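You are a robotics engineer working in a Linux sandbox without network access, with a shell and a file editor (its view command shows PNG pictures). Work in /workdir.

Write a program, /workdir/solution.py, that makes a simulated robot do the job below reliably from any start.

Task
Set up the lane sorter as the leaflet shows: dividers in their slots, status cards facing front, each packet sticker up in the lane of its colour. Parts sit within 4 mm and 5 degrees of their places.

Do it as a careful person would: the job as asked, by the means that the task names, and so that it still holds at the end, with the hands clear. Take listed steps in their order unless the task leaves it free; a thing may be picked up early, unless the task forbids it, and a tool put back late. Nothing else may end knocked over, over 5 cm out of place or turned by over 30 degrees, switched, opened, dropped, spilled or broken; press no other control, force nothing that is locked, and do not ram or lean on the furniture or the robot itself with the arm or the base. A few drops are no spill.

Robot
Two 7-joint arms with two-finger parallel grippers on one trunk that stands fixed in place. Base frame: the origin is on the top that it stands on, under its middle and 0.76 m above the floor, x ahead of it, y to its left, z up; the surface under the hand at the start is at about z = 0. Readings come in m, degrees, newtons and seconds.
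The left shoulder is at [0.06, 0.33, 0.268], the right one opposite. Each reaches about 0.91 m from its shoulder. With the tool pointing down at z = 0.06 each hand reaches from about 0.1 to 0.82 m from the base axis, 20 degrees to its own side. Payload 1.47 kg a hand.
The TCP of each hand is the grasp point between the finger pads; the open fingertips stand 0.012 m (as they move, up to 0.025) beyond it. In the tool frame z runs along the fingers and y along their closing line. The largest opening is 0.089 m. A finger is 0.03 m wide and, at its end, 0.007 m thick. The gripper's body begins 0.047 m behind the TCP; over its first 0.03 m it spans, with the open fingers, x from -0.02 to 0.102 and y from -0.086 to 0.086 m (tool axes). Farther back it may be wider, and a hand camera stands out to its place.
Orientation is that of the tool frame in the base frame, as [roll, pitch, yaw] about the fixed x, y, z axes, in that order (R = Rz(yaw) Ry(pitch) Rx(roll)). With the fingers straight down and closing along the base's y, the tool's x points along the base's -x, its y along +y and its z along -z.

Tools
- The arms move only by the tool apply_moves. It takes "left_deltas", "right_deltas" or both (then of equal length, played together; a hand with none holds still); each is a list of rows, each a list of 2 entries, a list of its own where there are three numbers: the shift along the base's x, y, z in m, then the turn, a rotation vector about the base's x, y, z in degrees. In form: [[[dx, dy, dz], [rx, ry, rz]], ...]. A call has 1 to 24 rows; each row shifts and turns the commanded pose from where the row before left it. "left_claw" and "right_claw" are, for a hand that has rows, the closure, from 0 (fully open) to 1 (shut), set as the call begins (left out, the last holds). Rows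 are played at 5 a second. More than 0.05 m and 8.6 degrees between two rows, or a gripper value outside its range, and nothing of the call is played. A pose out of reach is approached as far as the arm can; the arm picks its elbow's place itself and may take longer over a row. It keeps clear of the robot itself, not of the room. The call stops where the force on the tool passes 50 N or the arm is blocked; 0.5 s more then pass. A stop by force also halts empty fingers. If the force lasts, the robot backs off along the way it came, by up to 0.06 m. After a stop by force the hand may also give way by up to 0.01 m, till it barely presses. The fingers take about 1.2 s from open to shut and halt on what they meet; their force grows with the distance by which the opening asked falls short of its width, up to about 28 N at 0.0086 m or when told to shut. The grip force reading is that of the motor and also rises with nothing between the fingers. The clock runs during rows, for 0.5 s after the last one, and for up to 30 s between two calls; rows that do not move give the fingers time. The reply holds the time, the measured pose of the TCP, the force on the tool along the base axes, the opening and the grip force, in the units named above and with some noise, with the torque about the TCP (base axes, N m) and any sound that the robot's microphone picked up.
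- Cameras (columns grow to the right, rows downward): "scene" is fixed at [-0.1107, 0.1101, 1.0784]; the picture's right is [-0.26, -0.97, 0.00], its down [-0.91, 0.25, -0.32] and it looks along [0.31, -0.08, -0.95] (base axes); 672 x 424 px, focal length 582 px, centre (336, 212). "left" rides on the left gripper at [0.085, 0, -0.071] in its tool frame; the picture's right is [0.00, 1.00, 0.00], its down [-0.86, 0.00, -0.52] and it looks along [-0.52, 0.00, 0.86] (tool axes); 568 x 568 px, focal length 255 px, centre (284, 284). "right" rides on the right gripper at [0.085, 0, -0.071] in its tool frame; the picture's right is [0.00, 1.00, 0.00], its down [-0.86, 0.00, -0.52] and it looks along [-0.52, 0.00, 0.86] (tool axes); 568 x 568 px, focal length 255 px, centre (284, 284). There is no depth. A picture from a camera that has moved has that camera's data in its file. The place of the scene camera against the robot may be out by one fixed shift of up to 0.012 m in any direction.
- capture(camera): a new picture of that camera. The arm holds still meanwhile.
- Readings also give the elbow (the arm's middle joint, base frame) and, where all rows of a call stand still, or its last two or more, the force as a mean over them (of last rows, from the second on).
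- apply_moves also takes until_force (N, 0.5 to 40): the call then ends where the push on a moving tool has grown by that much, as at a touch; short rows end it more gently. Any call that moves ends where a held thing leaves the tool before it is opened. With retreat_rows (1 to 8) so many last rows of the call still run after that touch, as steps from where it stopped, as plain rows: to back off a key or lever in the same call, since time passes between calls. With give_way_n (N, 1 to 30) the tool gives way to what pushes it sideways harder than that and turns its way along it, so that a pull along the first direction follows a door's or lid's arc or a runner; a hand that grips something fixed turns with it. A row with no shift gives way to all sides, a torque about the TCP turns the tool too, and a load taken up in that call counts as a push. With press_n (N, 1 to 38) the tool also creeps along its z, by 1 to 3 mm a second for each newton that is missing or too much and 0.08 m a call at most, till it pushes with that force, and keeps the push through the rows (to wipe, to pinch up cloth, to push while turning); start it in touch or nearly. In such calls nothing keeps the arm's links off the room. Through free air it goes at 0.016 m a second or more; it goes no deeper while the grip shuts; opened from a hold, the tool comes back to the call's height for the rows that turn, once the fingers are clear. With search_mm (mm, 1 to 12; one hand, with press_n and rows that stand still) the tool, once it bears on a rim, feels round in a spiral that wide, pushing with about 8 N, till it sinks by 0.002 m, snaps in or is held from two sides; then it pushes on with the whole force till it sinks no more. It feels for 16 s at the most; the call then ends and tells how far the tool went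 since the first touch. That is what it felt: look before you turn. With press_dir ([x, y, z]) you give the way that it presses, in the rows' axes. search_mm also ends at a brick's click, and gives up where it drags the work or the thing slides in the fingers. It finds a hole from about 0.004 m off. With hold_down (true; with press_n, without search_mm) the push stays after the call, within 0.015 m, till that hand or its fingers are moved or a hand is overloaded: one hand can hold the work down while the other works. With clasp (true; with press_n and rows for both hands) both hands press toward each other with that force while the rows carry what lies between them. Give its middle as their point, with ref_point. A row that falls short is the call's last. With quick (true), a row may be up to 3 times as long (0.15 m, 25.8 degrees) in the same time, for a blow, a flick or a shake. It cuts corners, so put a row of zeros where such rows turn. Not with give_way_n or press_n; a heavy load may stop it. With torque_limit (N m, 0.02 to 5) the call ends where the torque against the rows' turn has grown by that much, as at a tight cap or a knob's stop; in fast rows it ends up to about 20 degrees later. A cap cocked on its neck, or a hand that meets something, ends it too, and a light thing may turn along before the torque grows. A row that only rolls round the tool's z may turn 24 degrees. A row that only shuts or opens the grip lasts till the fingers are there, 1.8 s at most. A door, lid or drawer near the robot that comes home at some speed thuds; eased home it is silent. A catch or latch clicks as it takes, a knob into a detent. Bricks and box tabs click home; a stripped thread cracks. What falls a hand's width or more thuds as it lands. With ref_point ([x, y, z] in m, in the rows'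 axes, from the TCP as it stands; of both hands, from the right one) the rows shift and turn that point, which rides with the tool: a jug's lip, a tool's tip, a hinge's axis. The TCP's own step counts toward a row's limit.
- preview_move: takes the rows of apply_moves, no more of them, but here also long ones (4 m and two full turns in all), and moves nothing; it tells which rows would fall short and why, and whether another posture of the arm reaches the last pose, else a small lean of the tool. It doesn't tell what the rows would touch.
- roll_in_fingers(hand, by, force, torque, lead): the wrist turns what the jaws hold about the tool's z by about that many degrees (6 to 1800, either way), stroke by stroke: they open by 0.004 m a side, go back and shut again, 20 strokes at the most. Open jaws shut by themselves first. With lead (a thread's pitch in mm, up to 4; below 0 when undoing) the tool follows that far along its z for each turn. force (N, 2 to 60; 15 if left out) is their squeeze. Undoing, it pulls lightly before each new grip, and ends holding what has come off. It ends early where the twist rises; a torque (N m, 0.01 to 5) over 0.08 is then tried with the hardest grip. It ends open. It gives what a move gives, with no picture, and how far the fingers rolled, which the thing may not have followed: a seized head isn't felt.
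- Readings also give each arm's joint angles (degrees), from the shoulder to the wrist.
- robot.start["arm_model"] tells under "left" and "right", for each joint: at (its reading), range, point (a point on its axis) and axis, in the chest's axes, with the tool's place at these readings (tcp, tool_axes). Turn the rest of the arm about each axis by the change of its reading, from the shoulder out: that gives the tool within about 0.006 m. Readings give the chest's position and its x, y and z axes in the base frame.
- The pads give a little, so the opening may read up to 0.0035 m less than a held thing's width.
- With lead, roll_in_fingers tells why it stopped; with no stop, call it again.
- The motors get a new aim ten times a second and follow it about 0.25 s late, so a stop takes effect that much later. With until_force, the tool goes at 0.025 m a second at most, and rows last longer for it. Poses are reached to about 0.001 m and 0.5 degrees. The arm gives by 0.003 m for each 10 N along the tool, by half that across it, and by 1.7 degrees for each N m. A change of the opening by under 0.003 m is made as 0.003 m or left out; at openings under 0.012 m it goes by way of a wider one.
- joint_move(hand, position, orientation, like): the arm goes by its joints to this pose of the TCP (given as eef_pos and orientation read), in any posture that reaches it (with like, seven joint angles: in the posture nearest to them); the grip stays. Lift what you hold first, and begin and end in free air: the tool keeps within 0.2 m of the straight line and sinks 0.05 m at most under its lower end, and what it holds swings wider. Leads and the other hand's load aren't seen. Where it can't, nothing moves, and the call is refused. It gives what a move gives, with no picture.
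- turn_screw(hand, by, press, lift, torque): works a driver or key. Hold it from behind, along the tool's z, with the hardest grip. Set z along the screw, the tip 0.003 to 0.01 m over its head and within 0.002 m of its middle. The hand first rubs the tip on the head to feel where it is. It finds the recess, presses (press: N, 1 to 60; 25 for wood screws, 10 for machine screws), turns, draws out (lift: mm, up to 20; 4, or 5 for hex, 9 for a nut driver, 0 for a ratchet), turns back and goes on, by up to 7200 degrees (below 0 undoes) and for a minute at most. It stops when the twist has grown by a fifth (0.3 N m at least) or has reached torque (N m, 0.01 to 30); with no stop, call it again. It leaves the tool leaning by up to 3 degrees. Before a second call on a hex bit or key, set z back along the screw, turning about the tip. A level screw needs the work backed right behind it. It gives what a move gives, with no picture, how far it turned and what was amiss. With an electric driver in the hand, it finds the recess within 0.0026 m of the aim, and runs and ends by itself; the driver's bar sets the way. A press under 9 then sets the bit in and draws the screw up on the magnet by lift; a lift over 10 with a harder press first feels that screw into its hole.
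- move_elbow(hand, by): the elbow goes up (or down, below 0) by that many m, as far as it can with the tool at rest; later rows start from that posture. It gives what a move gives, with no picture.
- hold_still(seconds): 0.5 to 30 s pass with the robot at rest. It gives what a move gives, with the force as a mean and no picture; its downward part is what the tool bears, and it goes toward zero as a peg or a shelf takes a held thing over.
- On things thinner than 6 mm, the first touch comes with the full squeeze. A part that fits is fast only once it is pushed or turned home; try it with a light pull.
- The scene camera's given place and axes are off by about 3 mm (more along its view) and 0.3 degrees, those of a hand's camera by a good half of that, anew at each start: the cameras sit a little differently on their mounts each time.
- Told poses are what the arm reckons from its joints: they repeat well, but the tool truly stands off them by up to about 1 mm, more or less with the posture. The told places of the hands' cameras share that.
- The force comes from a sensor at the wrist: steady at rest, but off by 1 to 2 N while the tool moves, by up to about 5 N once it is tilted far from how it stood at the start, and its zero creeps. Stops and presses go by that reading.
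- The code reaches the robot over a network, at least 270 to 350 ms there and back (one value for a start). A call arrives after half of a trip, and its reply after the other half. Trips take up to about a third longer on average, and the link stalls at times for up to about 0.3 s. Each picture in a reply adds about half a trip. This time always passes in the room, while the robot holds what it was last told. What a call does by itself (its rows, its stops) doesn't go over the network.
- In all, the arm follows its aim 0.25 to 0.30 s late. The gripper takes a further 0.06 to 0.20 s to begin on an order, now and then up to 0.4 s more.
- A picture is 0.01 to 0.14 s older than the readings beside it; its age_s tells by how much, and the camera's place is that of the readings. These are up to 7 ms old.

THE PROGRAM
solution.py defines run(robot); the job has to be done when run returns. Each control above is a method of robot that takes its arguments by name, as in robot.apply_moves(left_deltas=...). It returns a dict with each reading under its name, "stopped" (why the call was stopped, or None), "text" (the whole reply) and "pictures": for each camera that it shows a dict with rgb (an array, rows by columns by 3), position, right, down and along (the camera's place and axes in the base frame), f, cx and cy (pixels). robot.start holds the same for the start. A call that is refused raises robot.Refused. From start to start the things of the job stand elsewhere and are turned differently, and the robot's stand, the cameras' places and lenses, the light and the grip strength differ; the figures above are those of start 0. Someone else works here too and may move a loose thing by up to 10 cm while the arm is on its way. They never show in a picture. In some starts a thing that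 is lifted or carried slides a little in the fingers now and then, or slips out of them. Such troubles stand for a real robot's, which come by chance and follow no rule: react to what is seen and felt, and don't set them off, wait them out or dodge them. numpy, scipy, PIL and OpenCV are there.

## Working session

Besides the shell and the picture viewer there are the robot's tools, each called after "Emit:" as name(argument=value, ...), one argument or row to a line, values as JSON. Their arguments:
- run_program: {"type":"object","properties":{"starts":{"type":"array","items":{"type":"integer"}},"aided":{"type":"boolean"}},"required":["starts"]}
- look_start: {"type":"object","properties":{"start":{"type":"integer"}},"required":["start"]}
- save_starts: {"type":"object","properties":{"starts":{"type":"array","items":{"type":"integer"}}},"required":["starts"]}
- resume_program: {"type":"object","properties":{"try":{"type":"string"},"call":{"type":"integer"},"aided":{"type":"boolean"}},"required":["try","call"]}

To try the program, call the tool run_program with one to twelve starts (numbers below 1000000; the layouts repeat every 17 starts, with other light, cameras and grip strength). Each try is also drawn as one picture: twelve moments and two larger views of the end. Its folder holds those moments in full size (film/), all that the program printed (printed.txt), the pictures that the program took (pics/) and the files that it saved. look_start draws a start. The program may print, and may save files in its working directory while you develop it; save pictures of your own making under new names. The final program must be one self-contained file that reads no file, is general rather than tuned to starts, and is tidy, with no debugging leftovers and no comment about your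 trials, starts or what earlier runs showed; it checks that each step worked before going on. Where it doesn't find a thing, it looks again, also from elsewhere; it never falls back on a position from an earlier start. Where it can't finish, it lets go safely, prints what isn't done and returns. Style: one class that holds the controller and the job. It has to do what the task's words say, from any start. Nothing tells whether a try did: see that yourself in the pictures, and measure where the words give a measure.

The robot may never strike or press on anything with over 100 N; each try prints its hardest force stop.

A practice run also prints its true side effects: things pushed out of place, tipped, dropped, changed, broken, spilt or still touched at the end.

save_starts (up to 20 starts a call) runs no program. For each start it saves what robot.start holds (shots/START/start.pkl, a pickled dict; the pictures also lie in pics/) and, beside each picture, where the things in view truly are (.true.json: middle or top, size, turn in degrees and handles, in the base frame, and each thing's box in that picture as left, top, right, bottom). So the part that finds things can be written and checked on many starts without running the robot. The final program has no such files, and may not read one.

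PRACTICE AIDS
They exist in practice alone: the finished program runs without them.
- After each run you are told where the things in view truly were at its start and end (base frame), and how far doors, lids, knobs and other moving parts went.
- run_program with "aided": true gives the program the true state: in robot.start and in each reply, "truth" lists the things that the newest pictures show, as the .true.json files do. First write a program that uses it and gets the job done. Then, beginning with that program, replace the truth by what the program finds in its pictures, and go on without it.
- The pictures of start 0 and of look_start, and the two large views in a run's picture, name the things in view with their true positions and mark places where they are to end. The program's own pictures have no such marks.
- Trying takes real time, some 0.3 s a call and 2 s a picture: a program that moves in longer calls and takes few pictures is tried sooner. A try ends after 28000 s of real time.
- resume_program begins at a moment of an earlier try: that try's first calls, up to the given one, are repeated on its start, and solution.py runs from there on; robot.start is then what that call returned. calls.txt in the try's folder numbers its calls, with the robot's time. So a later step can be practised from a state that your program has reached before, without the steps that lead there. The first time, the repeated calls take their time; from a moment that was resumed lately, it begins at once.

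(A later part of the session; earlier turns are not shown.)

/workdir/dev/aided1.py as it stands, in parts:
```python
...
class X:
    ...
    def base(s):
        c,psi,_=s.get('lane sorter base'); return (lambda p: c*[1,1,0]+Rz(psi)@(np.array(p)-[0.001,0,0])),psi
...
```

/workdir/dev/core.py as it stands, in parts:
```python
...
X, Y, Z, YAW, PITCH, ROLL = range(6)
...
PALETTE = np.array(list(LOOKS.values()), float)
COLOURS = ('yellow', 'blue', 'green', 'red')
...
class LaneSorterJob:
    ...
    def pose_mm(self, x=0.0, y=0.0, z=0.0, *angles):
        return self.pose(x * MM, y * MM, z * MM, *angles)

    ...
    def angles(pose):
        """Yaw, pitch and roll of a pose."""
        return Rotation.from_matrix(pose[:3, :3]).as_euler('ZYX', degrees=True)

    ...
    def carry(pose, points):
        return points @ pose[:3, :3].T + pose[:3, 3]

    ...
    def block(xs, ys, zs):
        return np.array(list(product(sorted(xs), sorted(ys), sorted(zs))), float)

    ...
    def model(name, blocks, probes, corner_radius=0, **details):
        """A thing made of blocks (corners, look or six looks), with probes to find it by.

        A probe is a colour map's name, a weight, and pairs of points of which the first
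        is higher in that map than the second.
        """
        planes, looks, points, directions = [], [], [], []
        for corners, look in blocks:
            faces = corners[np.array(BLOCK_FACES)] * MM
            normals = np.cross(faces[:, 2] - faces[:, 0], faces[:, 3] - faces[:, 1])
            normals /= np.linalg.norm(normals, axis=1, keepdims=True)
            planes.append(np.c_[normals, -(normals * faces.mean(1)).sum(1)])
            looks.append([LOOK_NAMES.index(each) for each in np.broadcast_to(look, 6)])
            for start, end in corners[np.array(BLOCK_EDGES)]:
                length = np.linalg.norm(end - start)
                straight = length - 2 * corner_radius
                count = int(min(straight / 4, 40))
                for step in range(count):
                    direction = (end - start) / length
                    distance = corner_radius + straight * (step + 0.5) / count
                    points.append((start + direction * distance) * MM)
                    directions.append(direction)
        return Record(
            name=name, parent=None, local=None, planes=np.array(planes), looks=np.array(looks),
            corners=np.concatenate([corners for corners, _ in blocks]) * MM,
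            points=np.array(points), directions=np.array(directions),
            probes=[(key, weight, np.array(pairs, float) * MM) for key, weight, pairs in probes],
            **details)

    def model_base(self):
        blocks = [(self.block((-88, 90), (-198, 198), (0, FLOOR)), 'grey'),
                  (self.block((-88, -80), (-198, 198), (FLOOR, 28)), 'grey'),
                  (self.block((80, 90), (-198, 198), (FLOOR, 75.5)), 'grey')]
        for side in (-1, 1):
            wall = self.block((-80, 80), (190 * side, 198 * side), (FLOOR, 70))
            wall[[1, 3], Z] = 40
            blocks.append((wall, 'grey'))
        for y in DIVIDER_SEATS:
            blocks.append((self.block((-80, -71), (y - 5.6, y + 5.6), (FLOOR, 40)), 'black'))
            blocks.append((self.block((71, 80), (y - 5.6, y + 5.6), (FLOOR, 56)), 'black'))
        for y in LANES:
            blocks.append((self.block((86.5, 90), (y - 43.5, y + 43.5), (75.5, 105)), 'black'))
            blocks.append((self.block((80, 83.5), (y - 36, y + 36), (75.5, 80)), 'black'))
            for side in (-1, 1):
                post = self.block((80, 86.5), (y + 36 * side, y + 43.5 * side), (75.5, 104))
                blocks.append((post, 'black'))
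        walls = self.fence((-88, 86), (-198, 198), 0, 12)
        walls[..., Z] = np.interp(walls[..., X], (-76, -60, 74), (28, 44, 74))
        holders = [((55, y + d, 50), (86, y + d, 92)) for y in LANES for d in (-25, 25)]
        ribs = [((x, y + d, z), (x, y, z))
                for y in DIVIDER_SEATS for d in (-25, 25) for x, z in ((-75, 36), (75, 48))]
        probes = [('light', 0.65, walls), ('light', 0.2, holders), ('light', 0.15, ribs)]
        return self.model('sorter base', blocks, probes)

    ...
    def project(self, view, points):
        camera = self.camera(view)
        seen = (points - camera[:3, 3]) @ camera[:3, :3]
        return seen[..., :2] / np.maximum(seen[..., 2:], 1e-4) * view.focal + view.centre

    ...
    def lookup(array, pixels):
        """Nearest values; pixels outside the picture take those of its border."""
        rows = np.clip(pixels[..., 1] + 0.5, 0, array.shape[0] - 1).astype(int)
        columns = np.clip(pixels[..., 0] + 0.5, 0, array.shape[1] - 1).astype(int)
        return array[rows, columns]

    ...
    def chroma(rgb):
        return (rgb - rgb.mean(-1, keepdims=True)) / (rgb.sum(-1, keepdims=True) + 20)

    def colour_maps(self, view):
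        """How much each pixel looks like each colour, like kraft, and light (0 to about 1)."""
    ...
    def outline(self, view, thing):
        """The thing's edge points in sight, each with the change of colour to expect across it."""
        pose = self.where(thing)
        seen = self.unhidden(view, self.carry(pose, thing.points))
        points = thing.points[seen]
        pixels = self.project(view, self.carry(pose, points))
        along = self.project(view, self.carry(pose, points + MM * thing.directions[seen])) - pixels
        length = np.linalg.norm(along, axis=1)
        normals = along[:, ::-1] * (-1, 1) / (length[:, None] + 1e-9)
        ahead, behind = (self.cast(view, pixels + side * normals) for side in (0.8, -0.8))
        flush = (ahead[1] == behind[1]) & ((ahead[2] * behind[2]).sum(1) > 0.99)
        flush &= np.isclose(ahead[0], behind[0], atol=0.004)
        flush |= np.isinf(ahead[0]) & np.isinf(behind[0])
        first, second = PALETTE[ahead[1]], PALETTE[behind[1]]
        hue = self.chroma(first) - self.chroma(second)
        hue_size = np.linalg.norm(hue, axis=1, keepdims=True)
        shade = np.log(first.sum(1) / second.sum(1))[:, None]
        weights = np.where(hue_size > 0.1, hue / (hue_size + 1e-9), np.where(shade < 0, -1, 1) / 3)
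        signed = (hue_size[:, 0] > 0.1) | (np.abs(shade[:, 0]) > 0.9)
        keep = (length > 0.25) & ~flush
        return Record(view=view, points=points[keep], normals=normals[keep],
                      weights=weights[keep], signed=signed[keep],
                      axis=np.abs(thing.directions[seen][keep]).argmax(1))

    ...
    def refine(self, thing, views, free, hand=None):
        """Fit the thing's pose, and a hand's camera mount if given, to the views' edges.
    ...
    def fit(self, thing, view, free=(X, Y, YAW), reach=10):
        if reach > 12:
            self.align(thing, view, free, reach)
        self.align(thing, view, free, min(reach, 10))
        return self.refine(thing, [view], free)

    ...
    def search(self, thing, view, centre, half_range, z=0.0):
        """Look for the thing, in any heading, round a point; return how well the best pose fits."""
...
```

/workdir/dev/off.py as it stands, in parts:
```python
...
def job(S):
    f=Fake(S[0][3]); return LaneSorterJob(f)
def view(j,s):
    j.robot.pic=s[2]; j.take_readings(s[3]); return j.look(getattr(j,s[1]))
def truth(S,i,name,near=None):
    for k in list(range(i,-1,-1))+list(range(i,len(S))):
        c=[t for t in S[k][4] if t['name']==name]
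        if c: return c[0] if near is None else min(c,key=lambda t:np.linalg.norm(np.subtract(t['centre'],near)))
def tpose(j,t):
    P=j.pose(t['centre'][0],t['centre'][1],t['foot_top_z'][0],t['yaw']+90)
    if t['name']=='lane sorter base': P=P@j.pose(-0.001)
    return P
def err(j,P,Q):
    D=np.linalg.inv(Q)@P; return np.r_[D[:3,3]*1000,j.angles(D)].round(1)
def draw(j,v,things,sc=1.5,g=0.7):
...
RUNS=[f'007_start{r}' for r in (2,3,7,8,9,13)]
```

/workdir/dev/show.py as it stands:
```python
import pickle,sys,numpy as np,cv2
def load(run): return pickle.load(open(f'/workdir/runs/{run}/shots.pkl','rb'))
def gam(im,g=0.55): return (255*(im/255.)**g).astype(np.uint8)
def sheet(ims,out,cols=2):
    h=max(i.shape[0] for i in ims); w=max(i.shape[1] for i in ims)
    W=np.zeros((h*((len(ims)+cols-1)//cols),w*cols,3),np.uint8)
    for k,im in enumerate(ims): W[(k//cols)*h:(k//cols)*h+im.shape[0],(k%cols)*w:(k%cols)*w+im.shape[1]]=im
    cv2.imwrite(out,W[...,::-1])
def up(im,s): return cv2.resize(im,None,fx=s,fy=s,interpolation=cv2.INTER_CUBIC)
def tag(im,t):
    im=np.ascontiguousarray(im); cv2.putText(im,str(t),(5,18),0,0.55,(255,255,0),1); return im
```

View /workdir/view/a.png

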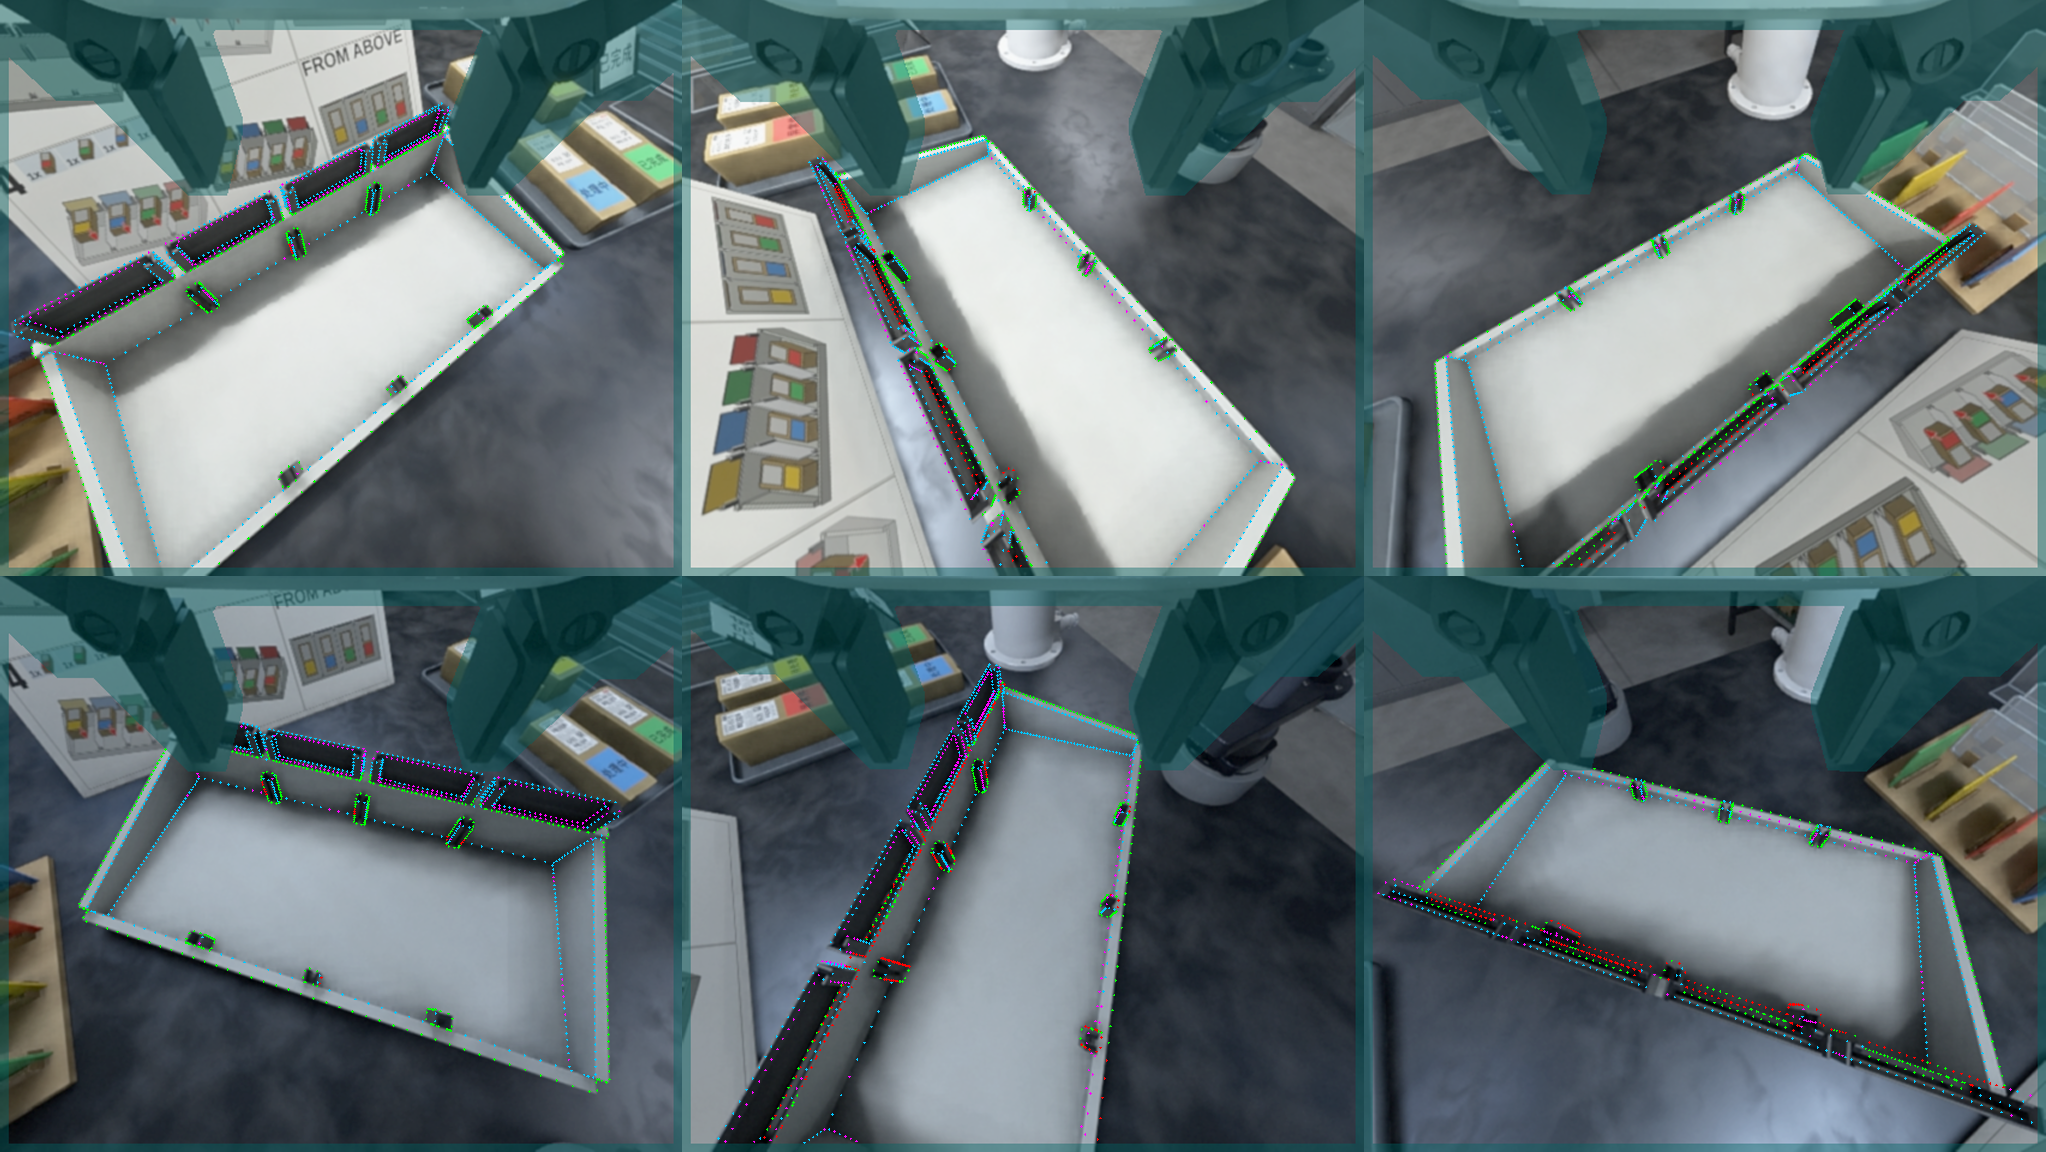

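```bash
cd /workdir && python3 - <<'E'
s=open('dev/core.py').read()
s=s.replace("self.block((80, 83.5), (y - 36, y + 36), (75.5, 80))","self.block((80, 86.5), (y - 36, y + 36), (75.5, 80))")
s=s.replace("count = int(min(straight / 4, 40))","count = int(straight / 4)")
s=s.replace("""        flush |= np.isinf(ahead[0]) & np.isinf(behind[0])
""","""        flush |= (ahead[1] == behind[1]) & (PALETTE[ahead[1]].max(1) < 75)
""")
open('dev/core.py','w').write(s)
E
cat >> dev/off.py <<'E'
def calibrated(r):
    S=load(r); j=job(S); j.search(j.base,view(j,S[0]),(0.28,0),0.24)
    for h,ids in ((j.right,(2,3,4)),(j.left,(6,7,8))):
        vs=[view(j,S[i]) for i in ids]
        for k in range(2): a=j.refine(j.base,vs,(X,Y,YAW),h)
    return S,j
def setscene(j,S,i,skip=()):
    """put all things where the truth has them (base: keep)"""
    T=S[i][4]
    for c in COLOURS:
        for th,n in ((j.cards[c],c+' status card'),(j.packets[c],c+'-stickered packet')):
            t=truth(S,i,n); th.parent=None; th.local=tpose(j,t)
            if th.kind=='card': th.local=th.local
    D=[t for t in T if t['name']=='short lane divider']
    for k,d in enumerate(j.dividers): d.parent=None; d.local=tpose(j,D[k]) if k<len(D) else None
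    j.rack.local=tpose(j,truth(S,i,'divider rack'))
E
cat > /tmp/t3.py <<'E'
import sys; sys.path.insert(0,'/workdir/dev')
from off import *
ims=[]
for r in RUNS:
    S,j=calibrated(r); T=tpose(j,truth(S,0,'lane sorter base')); P0=j.base.local.copy()
    print(r,j.right.mount,j.left.mount,err(j,P0,T)[[0,1,3]]); out=[]
    for i,s in enumerate(S):
        if s[0] not in('hover','after'): continue
        v=view(j,s); setscene(j,S,i); j.base.local=P0@j.pose_mm(5,-4,0,1); t=time.time()
        a=j.fit(j.base,v); e=err(j,j.base.local,P0)
        out.append(f'{i}{s[1][0]}:{a:.2f}({e[0]:.1f},{e[1]:.1f},{e[3]:.1f})')
        if r=='007_start8' and i in (13,17,23,29,32,41): ims.append(draw(j,v,[j.base],1.2))
    print('   ',' '.join(out),round(time.time()-t,2))
sheet(ims,'/workdir/view/a.png',3)
E
python3 /tmp/t3.py
```

```text
007_start2 [ 2.02  1.32  2.78  0.56  0.04 -0.06] [ 0.82 -1.42  2.34  0.02 -0.04 -0.04] [ 0.4  0.  -0.1]
    10l:0.97(0.0,0.1,-0.0) 11l:0.98(0.0,0.1,-0.0) 13l:0.97(-0.1,-0.0,-0.0) 14l:0.97(-0.3,0.0,-0.0) 17l:0.97(-0.9,0.2,-0.0) 18l:0.97(-0.8,-0.0,-0.0) 20l:0.86(-1.1,0.4,-0.0) 21l:0.88(-1.3,0.5,0.0) 23l:0.79(-0.5,0.3,0.0) 24l:0.88(-0.7,0.6,0.0) 26l:0.84(-0.1,0.4,0.0) 27l:0.86(0.1,0.2,-0.0) 29l:0.71(0.6,0.6,0.0) 30l:0.80(0.4,0.5,0.1) 32r:0.96(-0.1,2.7,0.1) 33r:0.89(0.0,2.8,0.1) 35r:0.94(0.5,3.0,0.1) 36r:0.73(0.7,3.0,0.1) 38r:0.86(1.3,3.2,0.1) 39r:0.73(1.3,3.0,0.0) 41r:0.97(2.1,2.9,0.0) 42r:0.74(1.8,3.0,0.0) 0.05
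007_start3 [-2.52  2.24 -1.8   0.03  0.04  0.06] [ 0.02  0.66 -3.82 -0.05 -0.28  0.4 ] [-0.4 -2.8 -0.3]
    10l:0.98(0.2,-0.0,0.0) 0.07
007_start7 [-0.53 -1.11 -0.62 -0.    0.01 -0.18] [ 0.14 -0.52  0.23 -0.02  0.04  0.02] [-0.   0.2  0.3]
    10l:0.97(0.1,-0.0,-0.0) 11l:0.98(0.0,0.0,-0.0) 13l:0.92(-0.2,0.2,0.0) 14l:0.90(-0.2,0.1,-0.0) 17l:0.97(-0.3,0.2,0.0) 18l:0.97(-0.2,0.5,0.0) 20l:0.76(-0.5,0.5,-0.1) 21l:0.73(-0.2,0.4,-0.0) 23l:0.80(-0.1,0.2,-0.1) 0.04
007_start8 [-1.03  1.25 -1.37 -0.01 -0.23 -0.15] [ 1.39 -0.7   1.07 -0.02  0.    0.07] [-0.4 -0.3 -0.4]
    10l:0.93(0.4,-0.0,0.0) 11l:0.92(0.0,-0.1,0.0) 13l:0.88(-0.0,-0.0,0.0) 14l:0.84(0.2,0.2,0.0) 17l:0.82(-0.2,0.1,-0.0) 18l:0.83(-0.3,0.1,-0.0) 20l:0.67(-0.4,0.5,0.1) 21l:0.78(-0.8,0.3,0.0) 23l:0.79(-0.2,0.4,0.0) 24l:0.79(-0.7,0.6,0.0) 26l:0.81(-0.0,0.3,-0.0) 27l:0.89(-0.1,0.4,0.0) 29l:0.84(0.6,0.4,0.0) 30l:0.90(-0.0,0.3,0.0) 32r:0.91(-0.1,0.3,0.2) 33r:0.94(0.1,0.3,0.2) 35r:0.97(-0.0,0.5,0.2) 36r:0.81(0.0,0.3,0.2) 38r:0.97(-0.2,0.9,0.2) 39r:0.83(-0.0,0.4,0.2) 41r:0.95(-0.1,0.2,0.2) 42r:0.91(-0.2,0.4,0.2) 0.05
007_start9 [-2.23  0.84  0.01  0.04 -0.08  0.06] [-0.33  1.2   1.4   0.04  0.11  0.07] [-1.3 -1.1  0.4]
    10l:0.92(-0.0,0.2,-0.0) 11l:0.97(-0.3,0.1,0.0) 13l:0.94(0.1,0.1,-0.0) 14l:0.97(-0.0,0.1,-0.0) 17l:0.89(0.1,-0.1,0.0) 18l:0.92(0.2,0.1,0.0) 20l:0.66(-0.6,0.3,-0.1) 21l:0.73(-0.5,0.7,-0.0) 23l:0.87(0.1,0.8,0.1) 24l:0.84(-0.1,0.5,0.1) 26l:0.86(0.3,0.6,0.1) 27l:0.87(0.2,0.7,0.0) 29l:0.88(0.5,0.9,0.0) 30l:0.89(0.2,0.9,-0.0) 32r:0.97(1.0,0.7,-0.1) 33r:0.93(1.3,0.0,-0.0) 35r:0.94(1.1,0.9,-0.0) 36r:0.94(1.2,0.9,-0.1) 38r:0.91(1.3,1.1,-0.1) 39r:0.94(1.4,0.8,-0.1) 41r:0.84(1.6,0.7,-0.1) 42r:0.90(1.4,0.8,-0.1) 0.05
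007_start13 [-1.04  0.23  2.25  0.24  0.03 -0.13] [ 2.88 -0.3  -2.61 -0.04 -0.06 -0.19] [ 0.6  0.3 -0.3]
    10l:0.95(-0.3,-0.2,0.0) 11l:0.96(-0.3,-0.0,0.0) 13l:0.96(-0.1,0.2,0.0) 14l:0.97(-0.2,0.2,0.0) 17l:0.94(0.1,0.1,0.0) 18l:0.95(-0.1,-0.1,0.0) 20l:0.58(-0.2,0.5,-0.1) 21l:0.52(0.4,-3.2,0.2) 23l:0.89(-0.0,0.5,0.1) 24l:0.82(-0.0,0.3,0.0) 26l:0.94(0.1,-0.1,0.1) 27l:0.87(0.2,0.4,-0.0) 29l:0.63(0.0,-0.2,0.2) 30l:0.67(0.6,-0.0,-0.0) 32r:0.94(0.4,-0.4,0.1) 33r:0.85(0.8,-0.2,0.1) 35r:0.91(0.1,0.1,0.1) 36r:0.94(0.6,0.3,0.1) 38r:0.89(-0.0,0.5,0.1) 39r:0.90(0.3,0.7,0.1) 41r:0.88(-0.0,0.5,0.1) 42r:0.90(-0.2,0.4,0.1) 0.04
```

View /workdir/view/a.png

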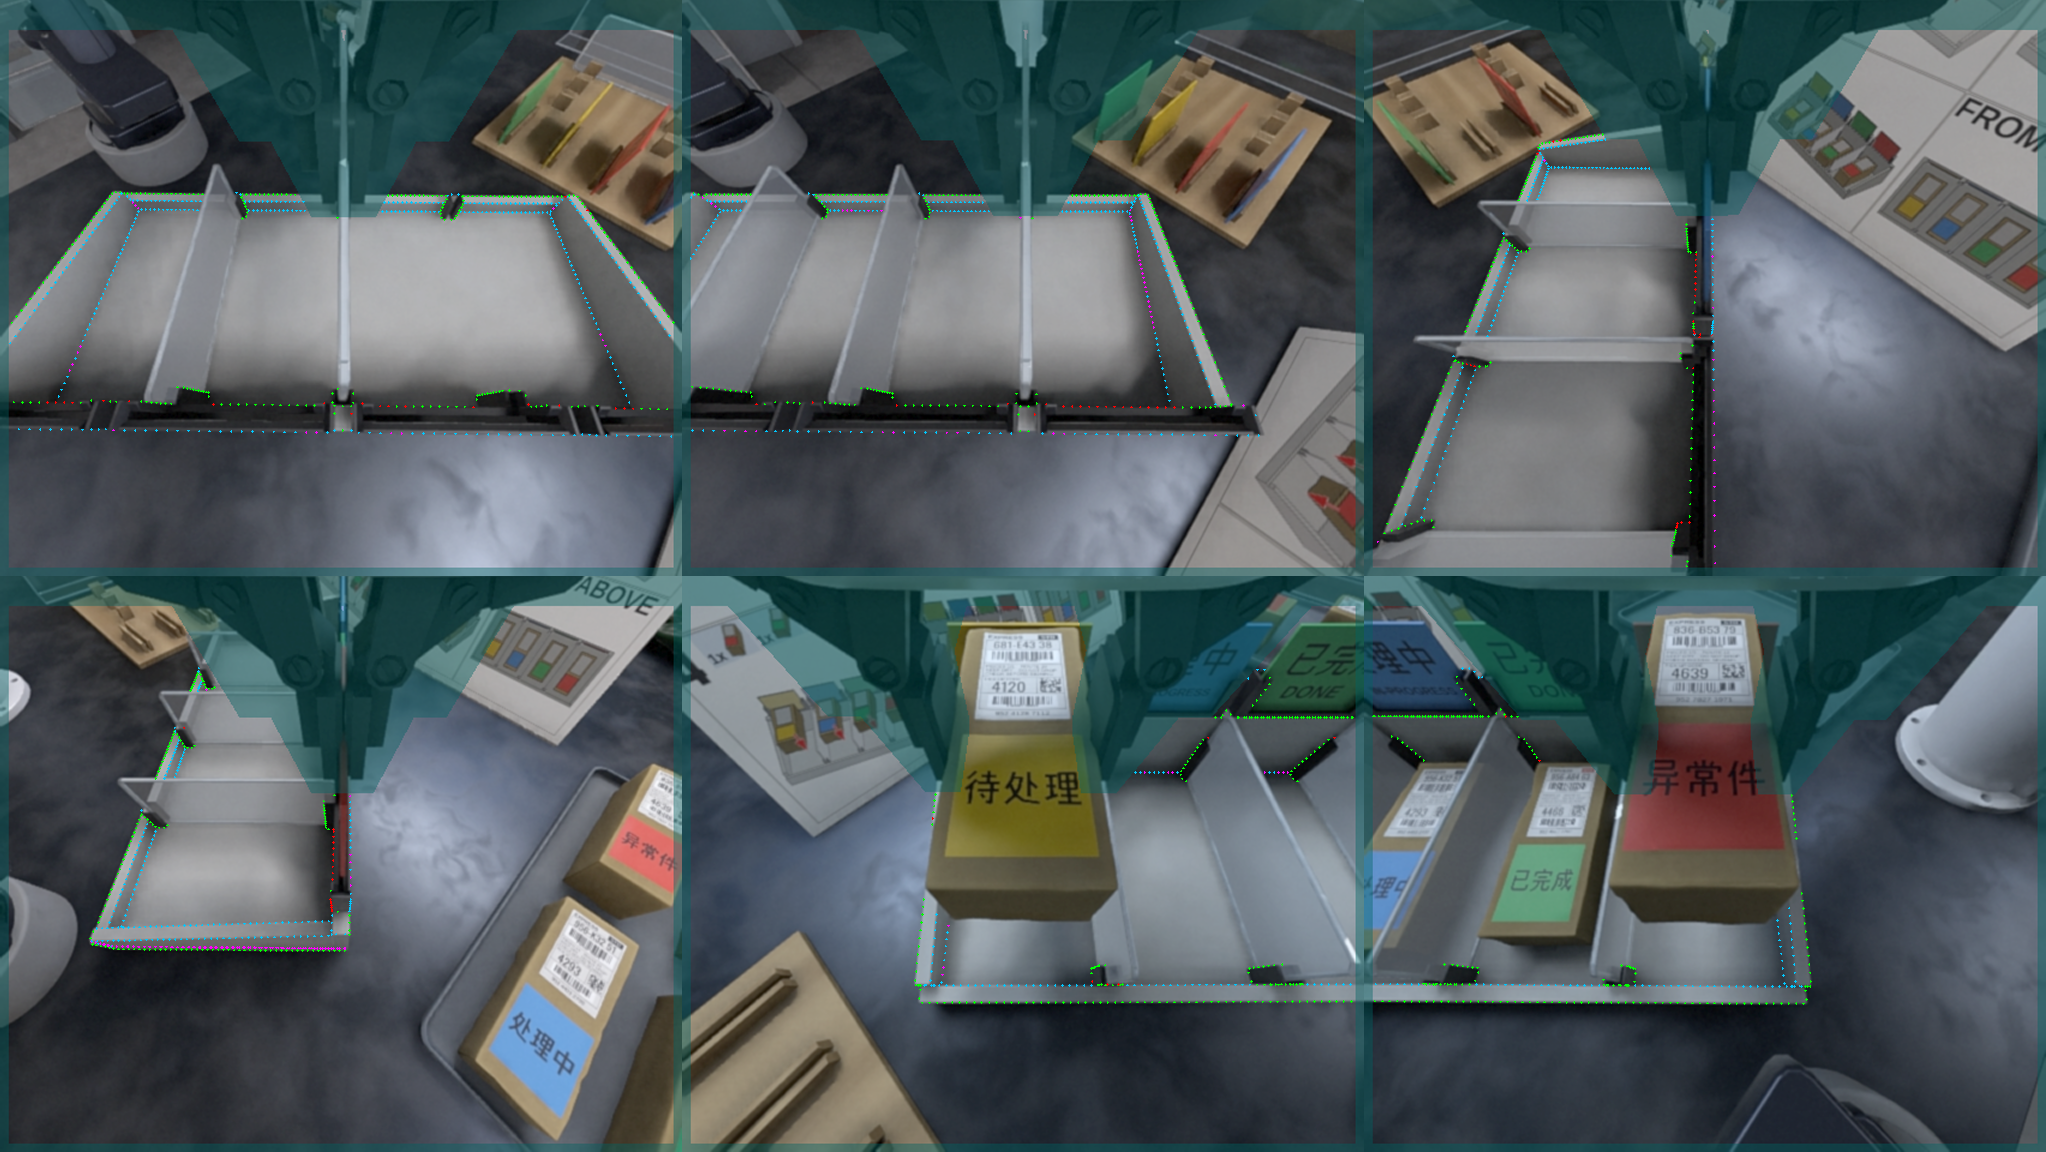

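```bash
cd /workdir && cat > /tmp/t4.py <<'E'
import sys; sys.path.insert(0,'/workdir/dev')
from off import *
ims=[]
for r in RUNS:
    S,j=calibrated(r); print(r)
    v=view(j,S[1]); t=time.time(); j.search(j.leaflet,v,(0.48,0),0.2); L=truth(S,1,'lane sorter leaflet')
    px=j.project(v,j.carry(j.leaflet.local,j.leaflet.stickers)); M=j.colour_maps(v)
    print('  leaf',j.dbg,j.leaflet.local[:2,3],j.angles(j.leaflet.local)[0].round(1),L['yaw']+90,round(time.time()-t,1),[[round(float(j.lookup(M[c],p)),2) for c in COLOURS] for p in px])
    if r[-2:] in('t8','13'): ims.append(draw(j,v,[j.leaflet],1.2))
    if r[-2:] not in('t3',):
        v=view(j,S[9]); t=time.time(); j.search(j.rack,v,(0.3,0.33),0.2); T=tpose(j,truth(S,9,'divider rack'))
        print('  rack',j.dbg,err(j,j.rack.local,T)[[0,1,3]],round(time.time()-t,1))
        o=[]
        for d,sl in zip(j.dividers,DIVIDER_SLOTS): d.parent=j.rack; d.local=j.pose_mm(*sl)
        for c,sl in zip(('green','yellow','red','blue'),CARD_SLOTS): j.cards[c].parent=j.rack; j.cards[c].local=j.pose_mm(*sl)
        for d in j.dividers+list(j.cards.values()):
            P=d.local; a=j.fit(d,v,reach=5); o.append(f'{a:.2f}{err(j,d.local,P)[[0,1,3]]}')
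        print('   ',*o)
        if r[-2:] in('t8','13'): ims.append(draw(j,v,[j.rack]+j.parts,1.2))
    v=view(j,S[5])
    for c in COLOURS:
        p=j.packets[c]; t=time.time(); j.search(p,v,(0.35,-0.35),0.25,0.004); T=tpose(j,truth(S,5,c+'-stickered packet'))
        print('  ',c,j.dbg,err(j,p.local,T)[[0,1,3]],round(time.time()-t,1))
    if r[-2:] in('t8','13'): ims.append(draw(j,v,j.packets.values(),1.2))
sheet(ims,'/workdir/view/a.png',3)
E
python3 /tmp/t4.py
```

```text
007_start2
  leaf [[0.43, 0.3, 0.15, 0.36, 0.08], [0.77, 0.57, 0.44, 0.43, 0.4]] [ 0.43 -0.11] -5.0 -5.0 0.4 [[0.75, 0.0, 0.0, 0.0], [0.0, 0.92, 0.0, 0.0], [0.0, 0.0, 0.7, 0.0], [0.0, 0.0, 0.0, 0.84]]
  rack [[0.5, 0.32, 0.02, 0.05, 0.53], [0.75, 0.56, 0.46, 0.46, 0.4]] [ 0.9 -0.9  0.4] 0.6
    1.00[-0.   0.6 -0.3] 0.93[-0.3  0.4 -0.4] 0.91[ 0.   0.2 -0.5] 1.00[-1.3  1.2 -0.4] 1.00[-1.3  1.5 -0.5] 1.00[-2.1  1.3 -0.1] 0.97[-1.4  0.6 -0.3]
   yellow [[0.86, 0.42, 0.45, 0.17, 0.07], [0.9, 0.75, 0.71, 0.68, 0.56]] [ 3.9 -2.  -0.6] 0.7
   blue [[0.91, 0.2, 0.63, 0.13, 0.13], [0.95, 0.75, 0.71, 0.65, 0.78]] [ 3.4 -0.9 -0.3] 0.7
   green [[0.96, 0.38, 0.43, 0.26, 0.25], [0.94, 0.74, 0.75, 0.7, 0.55]] [ 4.9 -0.9 -0.5] 0.7
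   red [[0.5, 0.72, 0.18, 0.26, 0.19], [0.9, 0.75, 0.7, 0.72, 0.52]] [ -56.7   -1.8 -179.8] 0.7
007_start3
  leaf [[0.2, 0.22, 0.19, 0.31, 0.22], [0.77, 0.48, 0.39, 0.42, 0.35]] [0.45 0.06] 2.9 2.0 0.4 [[0.78, 0.0, 0.0, 0.0], [0.0, 0.83, 0.0, 0.0], [0.0, 0.0, 0.78, 0.0], [0.0, 0.0, 0.0, 0.9]]
   yellow [[0.31, 0.58, 0.33, 0.11, 0.29], [0.56, 0.54, 0.48, 0.46, 0.48]] [ 1.2  0.2 -0.2] 0.8
   blue [[0.94, 0.68, 0.22, 0.17, 0.65], [0.81, 0.66, 0.59, 0.58, 0.43]] [-0.5 -0.1  0.3] 0.7
   green [[0.83, 0.29, 0.34, 0.4, 0.29], [0.94, 0.73, 0.77, 0.75, 0.56]] [0.9 0.4 0.2] 0.7
   red [[0.69, 0.12, 0.56, 0.07, 0.11], [0.78, 0.61, 0.6, 0.62, 0.45]] [ 0.1 -0.4  0.3] 0.8
007_start7
  leaf [[0.45, 0.24, 0.2, 0.27, 0.0], [0.87, 0.5, 0.47, 0.44, 0.42]] [ 0.48 -0.03] 0.3 0.0 0.4 [[0.78, 0.0, 0.0, 0.0], [0.0, 0.92, 0.0, 0.0], [0.0, 0.0, 0.7, 0.0], [0.0, 0.0, 0.0, 0.84]]
  rack [[0.43, 0.3, 0.56, 0.03, 0.32], [0.69, 0.56, 0.46, 0.45, 0.49]] [ 1.2 -0.8  0.3] 0.8
    1.00[ 0.   0.3 -0.4] 0.96[-0.2  0.3 -0.4] 0.92[ 0.1  0.2 -0.4] 1.00[-1.8  0.9  0.1] 1.00[-1.2  0.6 -0.4] 0.94[-3.   0.7  0.6] 1.00[-1.5  0.2 -0.3]
   yellow [[0.8, 0.5, 0.32, 0.16, 0.12], [0.94, 0.79, 0.71, 0.69, 0.61]] [ 1.7  2.2 -0.8] 0.8
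   blue [[0.93, 0.63, 0.2, 0.11, 0.11], [0.96, 0.72, 0.72, 0.74, 0.58]] [ 1.2  3.1 -0.7] 0.7
   green [[0.67, 0.3, 0.29, 0.33, 0.11], [0.94, 0.73, 0.73, 0.72, 0.52]] [ 2.2  3.1 -0.9] 0.7
   red [[0.65, 0.59, 0.3, 0.2, 0.2], [0.94, 0.75, 0.7, 0.72, 0.58]] [ 2.   1.  -1.2] 0.7
007_start8
  leaf [[0.31, 0.21, 0.16, 0.29, 0.13], [0.77, 0.54, 0.42, 0.37, 0.4]] [0.5 0. ] -0.8 -1.0 0.4 [[0.79, 0.0, 0.0, 0.0], [0.0, 1.0, 0.0, 0.0], [0.0, 0.0, 0.61, 0.0], [0.0, 0.0, 0.0, 0.76]]
  rack [[0.45, 0.32, 0.07, 0.08, 0.3], [0.72, 0.52, 0.48, 0.51, 0.47]] [ 1.3 -0.8  0.7] 0.7
    1.00[-0.   0.4 -0.4] 0.96[-0.1  0.5 -0.6] 0.91[ 0.2  0.3 -0.6] 1.00[-1.5  1.2 -0.5] 0.98[-1.5 -0.  -0.7] 1.00[-2.5  1.2 -0.2] 1.00[-1.6  0.3 -0.5]
   yellow [[0.8, 0.41, 0.23, 0.34, 0.22], [0.93, 0.8, 0.7, 0.69, 0.58]] [ 0.6 -0.2 -0. ] 0.9
   blue [[0.93, 0.64, 0.1, 0.05, 0.14], [0.97, 0.76, 0.77, 0.61, 0.73]] [-0.7 -0.2 -0.3] 0.8
   green [[0.73, 0.3, 0.19, 0.2, 0.19], [0.93, 0.72, 0.71, 0.7, 0.58]] [ 0.1 -0.3 -0.3] 0.7
   red [[0.88, 0.75, 0.31, 0.25, 0.15], [0.92, 0.78, 0.68, 0.65, 0.72]] [ 0.2 -0.3 -0.4] 0.8
007_start9
  leaf [[0.58, 0.27, 0.21, 0.21, 0.41], [0.73, 0.46, 0.39, 0.4, 0.33]] [0.49 0.03] 2.6 3.0 0.4 [[0.69, 0.0, 0.0, 0.0], [0.0, 0.87, 0.0, 0.0], [0.0, 0.0, 0.68, 0.0], [0.0, 0.0, 0.0, 0.91]]
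  rack [[0.51, 0.33, 0.03, 0.02, 0.12], [0.7, 0.55, 0.44, 0.43, 0.52]] [-0.  -0.1  0.5] 0.7
    1.00[ 0.   0.6 -0.6] 0.98[ 0.1  0.7 -0.6] 0.91[ 0.4  0.6 -0.6] 0.89[-3.   0.6  0.6] 0.56[-0.4  6.8 -0.9] 1.00[-2.4  1.3 -0.2] 1.00[-1.6  0.3 -0.7]
   yellow [[0.78, 0.38, 0.38, 0.23, 0.28], [0.74, 0.57, 0.57, 0.54, 0.51]] [-0.  -1.2 -0.7] 1.0
   blue [[0.91, 0.63, 0.21, 0.2, 0.17], [0.9, 0.73, 0.63, 0.59, 0.58]] [-0.6  0.  -0.3] 1.0
   green [[0.97, 0.38, 0.26, 0.42, 0.13], [0.94, 0.75, 0.73, 0.71, 0.55]] [ 0.5 -0.2 -0.5] 0.8
   red [[0.71, 0.16, 0.56, 0.2, 0.14], [0.83, 0.64, 0.66, 0.64, 0.46]] [ 0.3 -1.7 -0.7] 0.9
007_start13
  leaf [[0.67, 0.29, 0.41, 0.2, 0.21], [0.77, 0.41, 0.41, 0.43, 0.44]] [0.42 0.02] -10.4 -11.0 0.4 [[0.73, 0.0, 0.0, 0.0], [0.0, 0.89, 0.0, 0.0], [0.0, 0.0, 0.72, 0.0], [0.0, 0.0, 0.0, 0.86]]
  rack [[0.44, 0.34, 0.03, 0.35, 0.02], [0.68, 0.55, 0.49, 0.46, 0.42]] [ 1.1 -1.   0.3] 0.8
    1.00[-0.1  0.4 -0.4] 0.97[-0.2  0.6 -0.5] 0.92[ 0.1  0.4 -0.5] 0.98[-1.   1.6 -0.3] 1.00[-1.2  0.6 -0.1] 0.95[-3.8  0.7  2.1] 0.97[-1.5  0.9  0.1]
   yellow [[0.65, 0.33, 0.48, 0.38, 0.18], [0.6, 0.51, 0.54, 0.49, 0.45]] [-0.1 -0.6 -0. ] 0.9
   blue [[0.94, 0.63, 0.15, 0.28, 0.63], [0.74, 0.58, 0.49, 0.49, 0.48]] [-1.2  0.   0.4] 0.7
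   green [[0.95, 0.26, 0.47, 0.43, 0.47], [0.94, 0.72, 0.77, 0.69, 0.65]] [ 0.5 -0.1  0.4] 0.8
   red [[0.68, 0.12, 0.52, 0.17, 0.07], [0.78, 0.66, 0.61, 0.61, 0.46]] [-0.5 -1.4  0.3] 0.9
```

View /workdir/view/a.png

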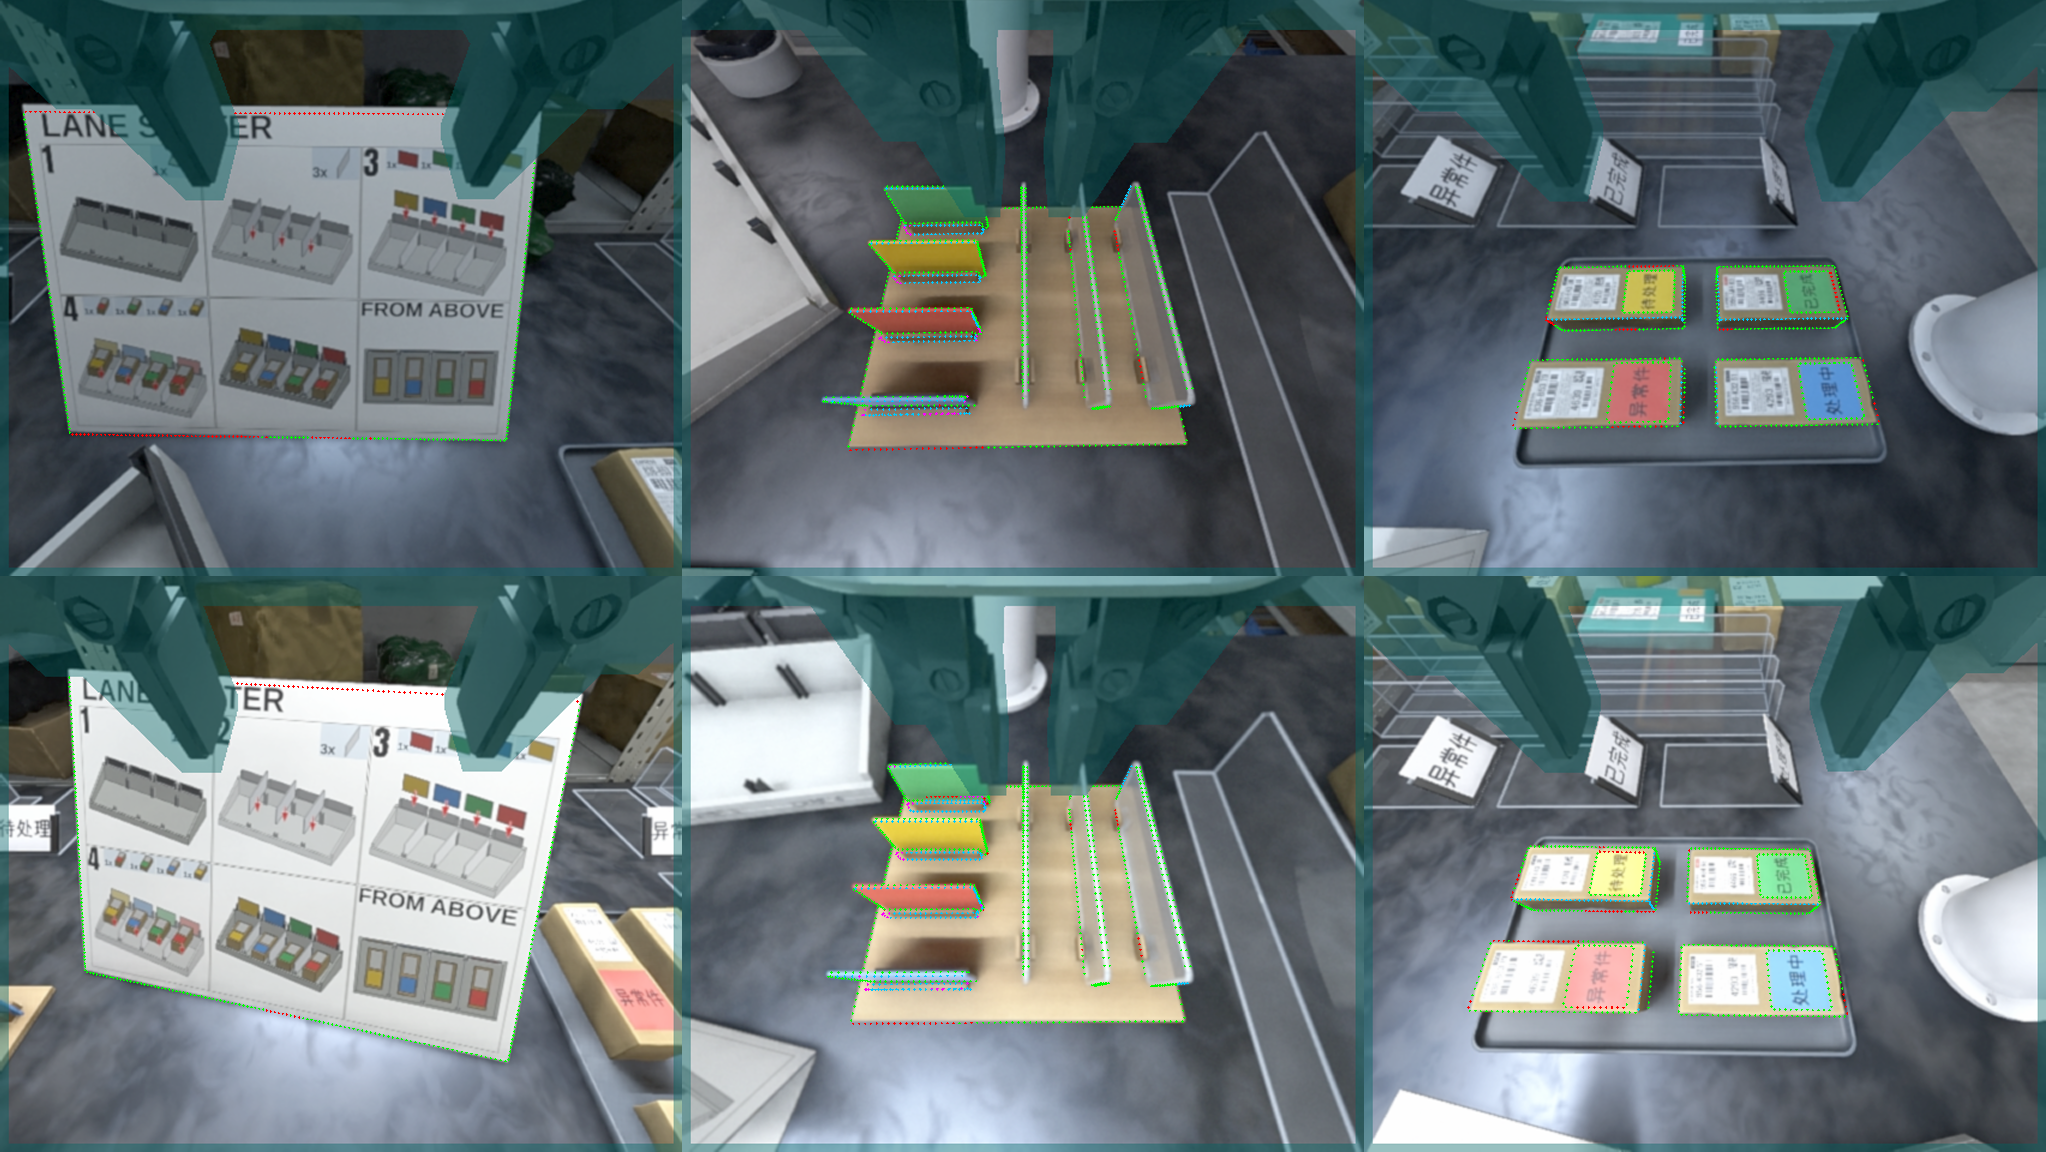

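```bash
cd /workdir && cat > /tmp/t5.py <<'E'
import sys; sys.path.insert(0,'/workdir/dev')
from off import *
def rect(j,v,P,hx,hy,z,k=5):
    ys,xs=np.meshgrid(np.arange(-hy,hy,1/k)+.5/k,np.arange(-hx,hx,1/k)+.5/k,indexing='ij')
    px=j.project(v,j.carry(P,np.stack([xs,ys,0*xs+z],-1)*MM)).astype(np.float32)
    im=gam(np.clip(cv2.remap(v.image,px,None,cv2.INTER_CUBIC),0,255).astype(np.uint8),0.7)
    for x in range(-int(hx)//10*10+10,int(hx),10): im[:8 if x else 20,int((x+hx)*k)]=255; im[-8:,int((x+hx)*k)]=255
    for y in range(-int(hy)//10*10+10,int(hy),10): im[int((y+hy)*k),:8 if y else 20]=255
    return im
ims=[]; acc={c:[] for c in COLOURS}
for r in ('007_start8','007_start9','007_start13'):
    S,j=calibrated(r)
    for i,c in zip((31,34,37,40),COLOURS):
        v=view(j,S[i]); P=tpose(j,truth(S,i,c+'-stickered packet')); im=rect(j,v,P,72,34,PACKETS[c][2]); acc[c].append(im)
        f=im.astype(np.float32); w=j.chroma(np.array(LOOKS[c],float))-j.chroma(np.array(LOOKS['kraft'],float)); m=f@w; lab=f[...,2]
        def ed(p,lo,hi,h,sg):
            g=sg*np.gradient(cv2.GaussianBlur(p[None].astype(np.float32),(0,0),2)[0]); a,b=int((lo+h)*5),int((hi+h)*5); return round((a+g[a:b].argmax()+.5)/5-h,1)
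        px=np.median(m[100:240],0); py=np.median(m[:,110:300],1); lx=np.percentile(lab[100:240],80,axis=0); ly=np.percentile(lab[:,400:600],80,axis=1)
        k=f[...,0]-f[...,2]; kx=np.median(k[70:270],0); ky=np.median(k[:,80:640],1)
        print(r,c,'sticker',ed(px,-60,-45,72,1),ed(px,-14,0,72,-1),ed(py,-25,-15,34,1),ed(py,15,25,34,-1),'label',ed(lx,-3,8,72,1),ed(lx,50,62,72,-1),ed(ly,-22,-12,34,1),ed(ly,12,22,34,-1),'box',ed(kx,-70,-57,72,1),ed(kx,58,70,72,-1),ed(ky,-31,-21,34,1),ed(ky,21,31,34,-1))
    if r[-1]=='9':
        v=view(j,S[28]); R=rect(j,v,tpose(j,truth(S,28,'divider rack')),115,130,9,3)
sheet([acc[c][1] for c in COLOURS]+[R],'/workdir/view/a.png',3)
print(truth(S,28,'divider rack'),truth(S,1,'lane sorter leaflet'))
E
python3 /tmp/t5.py
```

```text
007_start8 yellow sticker -53.1 -6.5 -21.3 21.3 label 0.3 56.1 -18.3 17.5 box -65.1 60.7 -25.9 25.7
007_start8 blue sticker -54.3 -7.5 -21.3 21.1 label 1.9 58.1 -18.3 17.5 box -66.1 66.1 -24.9 24.7
007_start8 green sticker -51.7 -5.9 -20.9 21.3 label -0.5 55.5 -18.1 17.9 box -62.5 59.7 -26.7 26.3
007_start8 red sticker -53.7 -7.7 -21.3 21.1 label 0.5 56.9 -18.3 17.5 box -66.3 61.9 -23.7 22.9
007_start9 yellow sticker -54.1 -0.5 -24.9 24.9 label -0.5 55.5 -18.3 17.3 box -65.5 59.9 -25.9 25.5
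007_start9 blue sticker -54.7 -8.5 -20.7 21.5 label 1.5 57.9 -17.9 17.9 box -65.7 65.1 -24.3 25.1
007_start9 green sticker -52.5 -6.5 -20.9 21.1 label -0.7 55.3 -18.3 17.5 box -63.9 59.5 -26.9 26.5
007_start9 red sticker -53.3 -7.3 -21.9 21.3 label 0.9 57.1 -18.7 17.1 box -66.3 62.7 -24.1 22.5
007_start13 yellow sticker -54.1 -0.5 -24.9 24.9 label -0.3 55.3 -17.9 18.1 box -65.3 59.9 -26.1 25.7
007_start13 blue sticker -55.1 -8.7 -21.7 20.7 label 1.3 57.3 -18.3 17.9 box -66.3 64.5 -24.9 24.5
007_start13 green sticker -52.1 -6.3 -20.5 21.7 label -0.9 55.3 -17.1 18.9 box -63.3 59.5 -25.9 26.9
007_start13 red sticker -53.9 -7.9 -22.1 20.7 label -0.1 56.7 -18.5 17.5 box -66.9 62.3 -24.3 22.5
{'name': 'divider rack', 'centre': [0.339, 0.36, 0.014], 'size': [0.23, 0.2, 0.027], 'yaw': -90.0, 'tilt': 0, 'foot_top_z': [0.0, 0.027]} {'name': 'lane sorter leaflet', 'centre': [0.513, 0.001, 0.133], 'size': [0.42, 0.193, 0.265], 'yaw': -101.0, 'tilt': 0, 'foot_top_z': [0.0, 0.265]}
```

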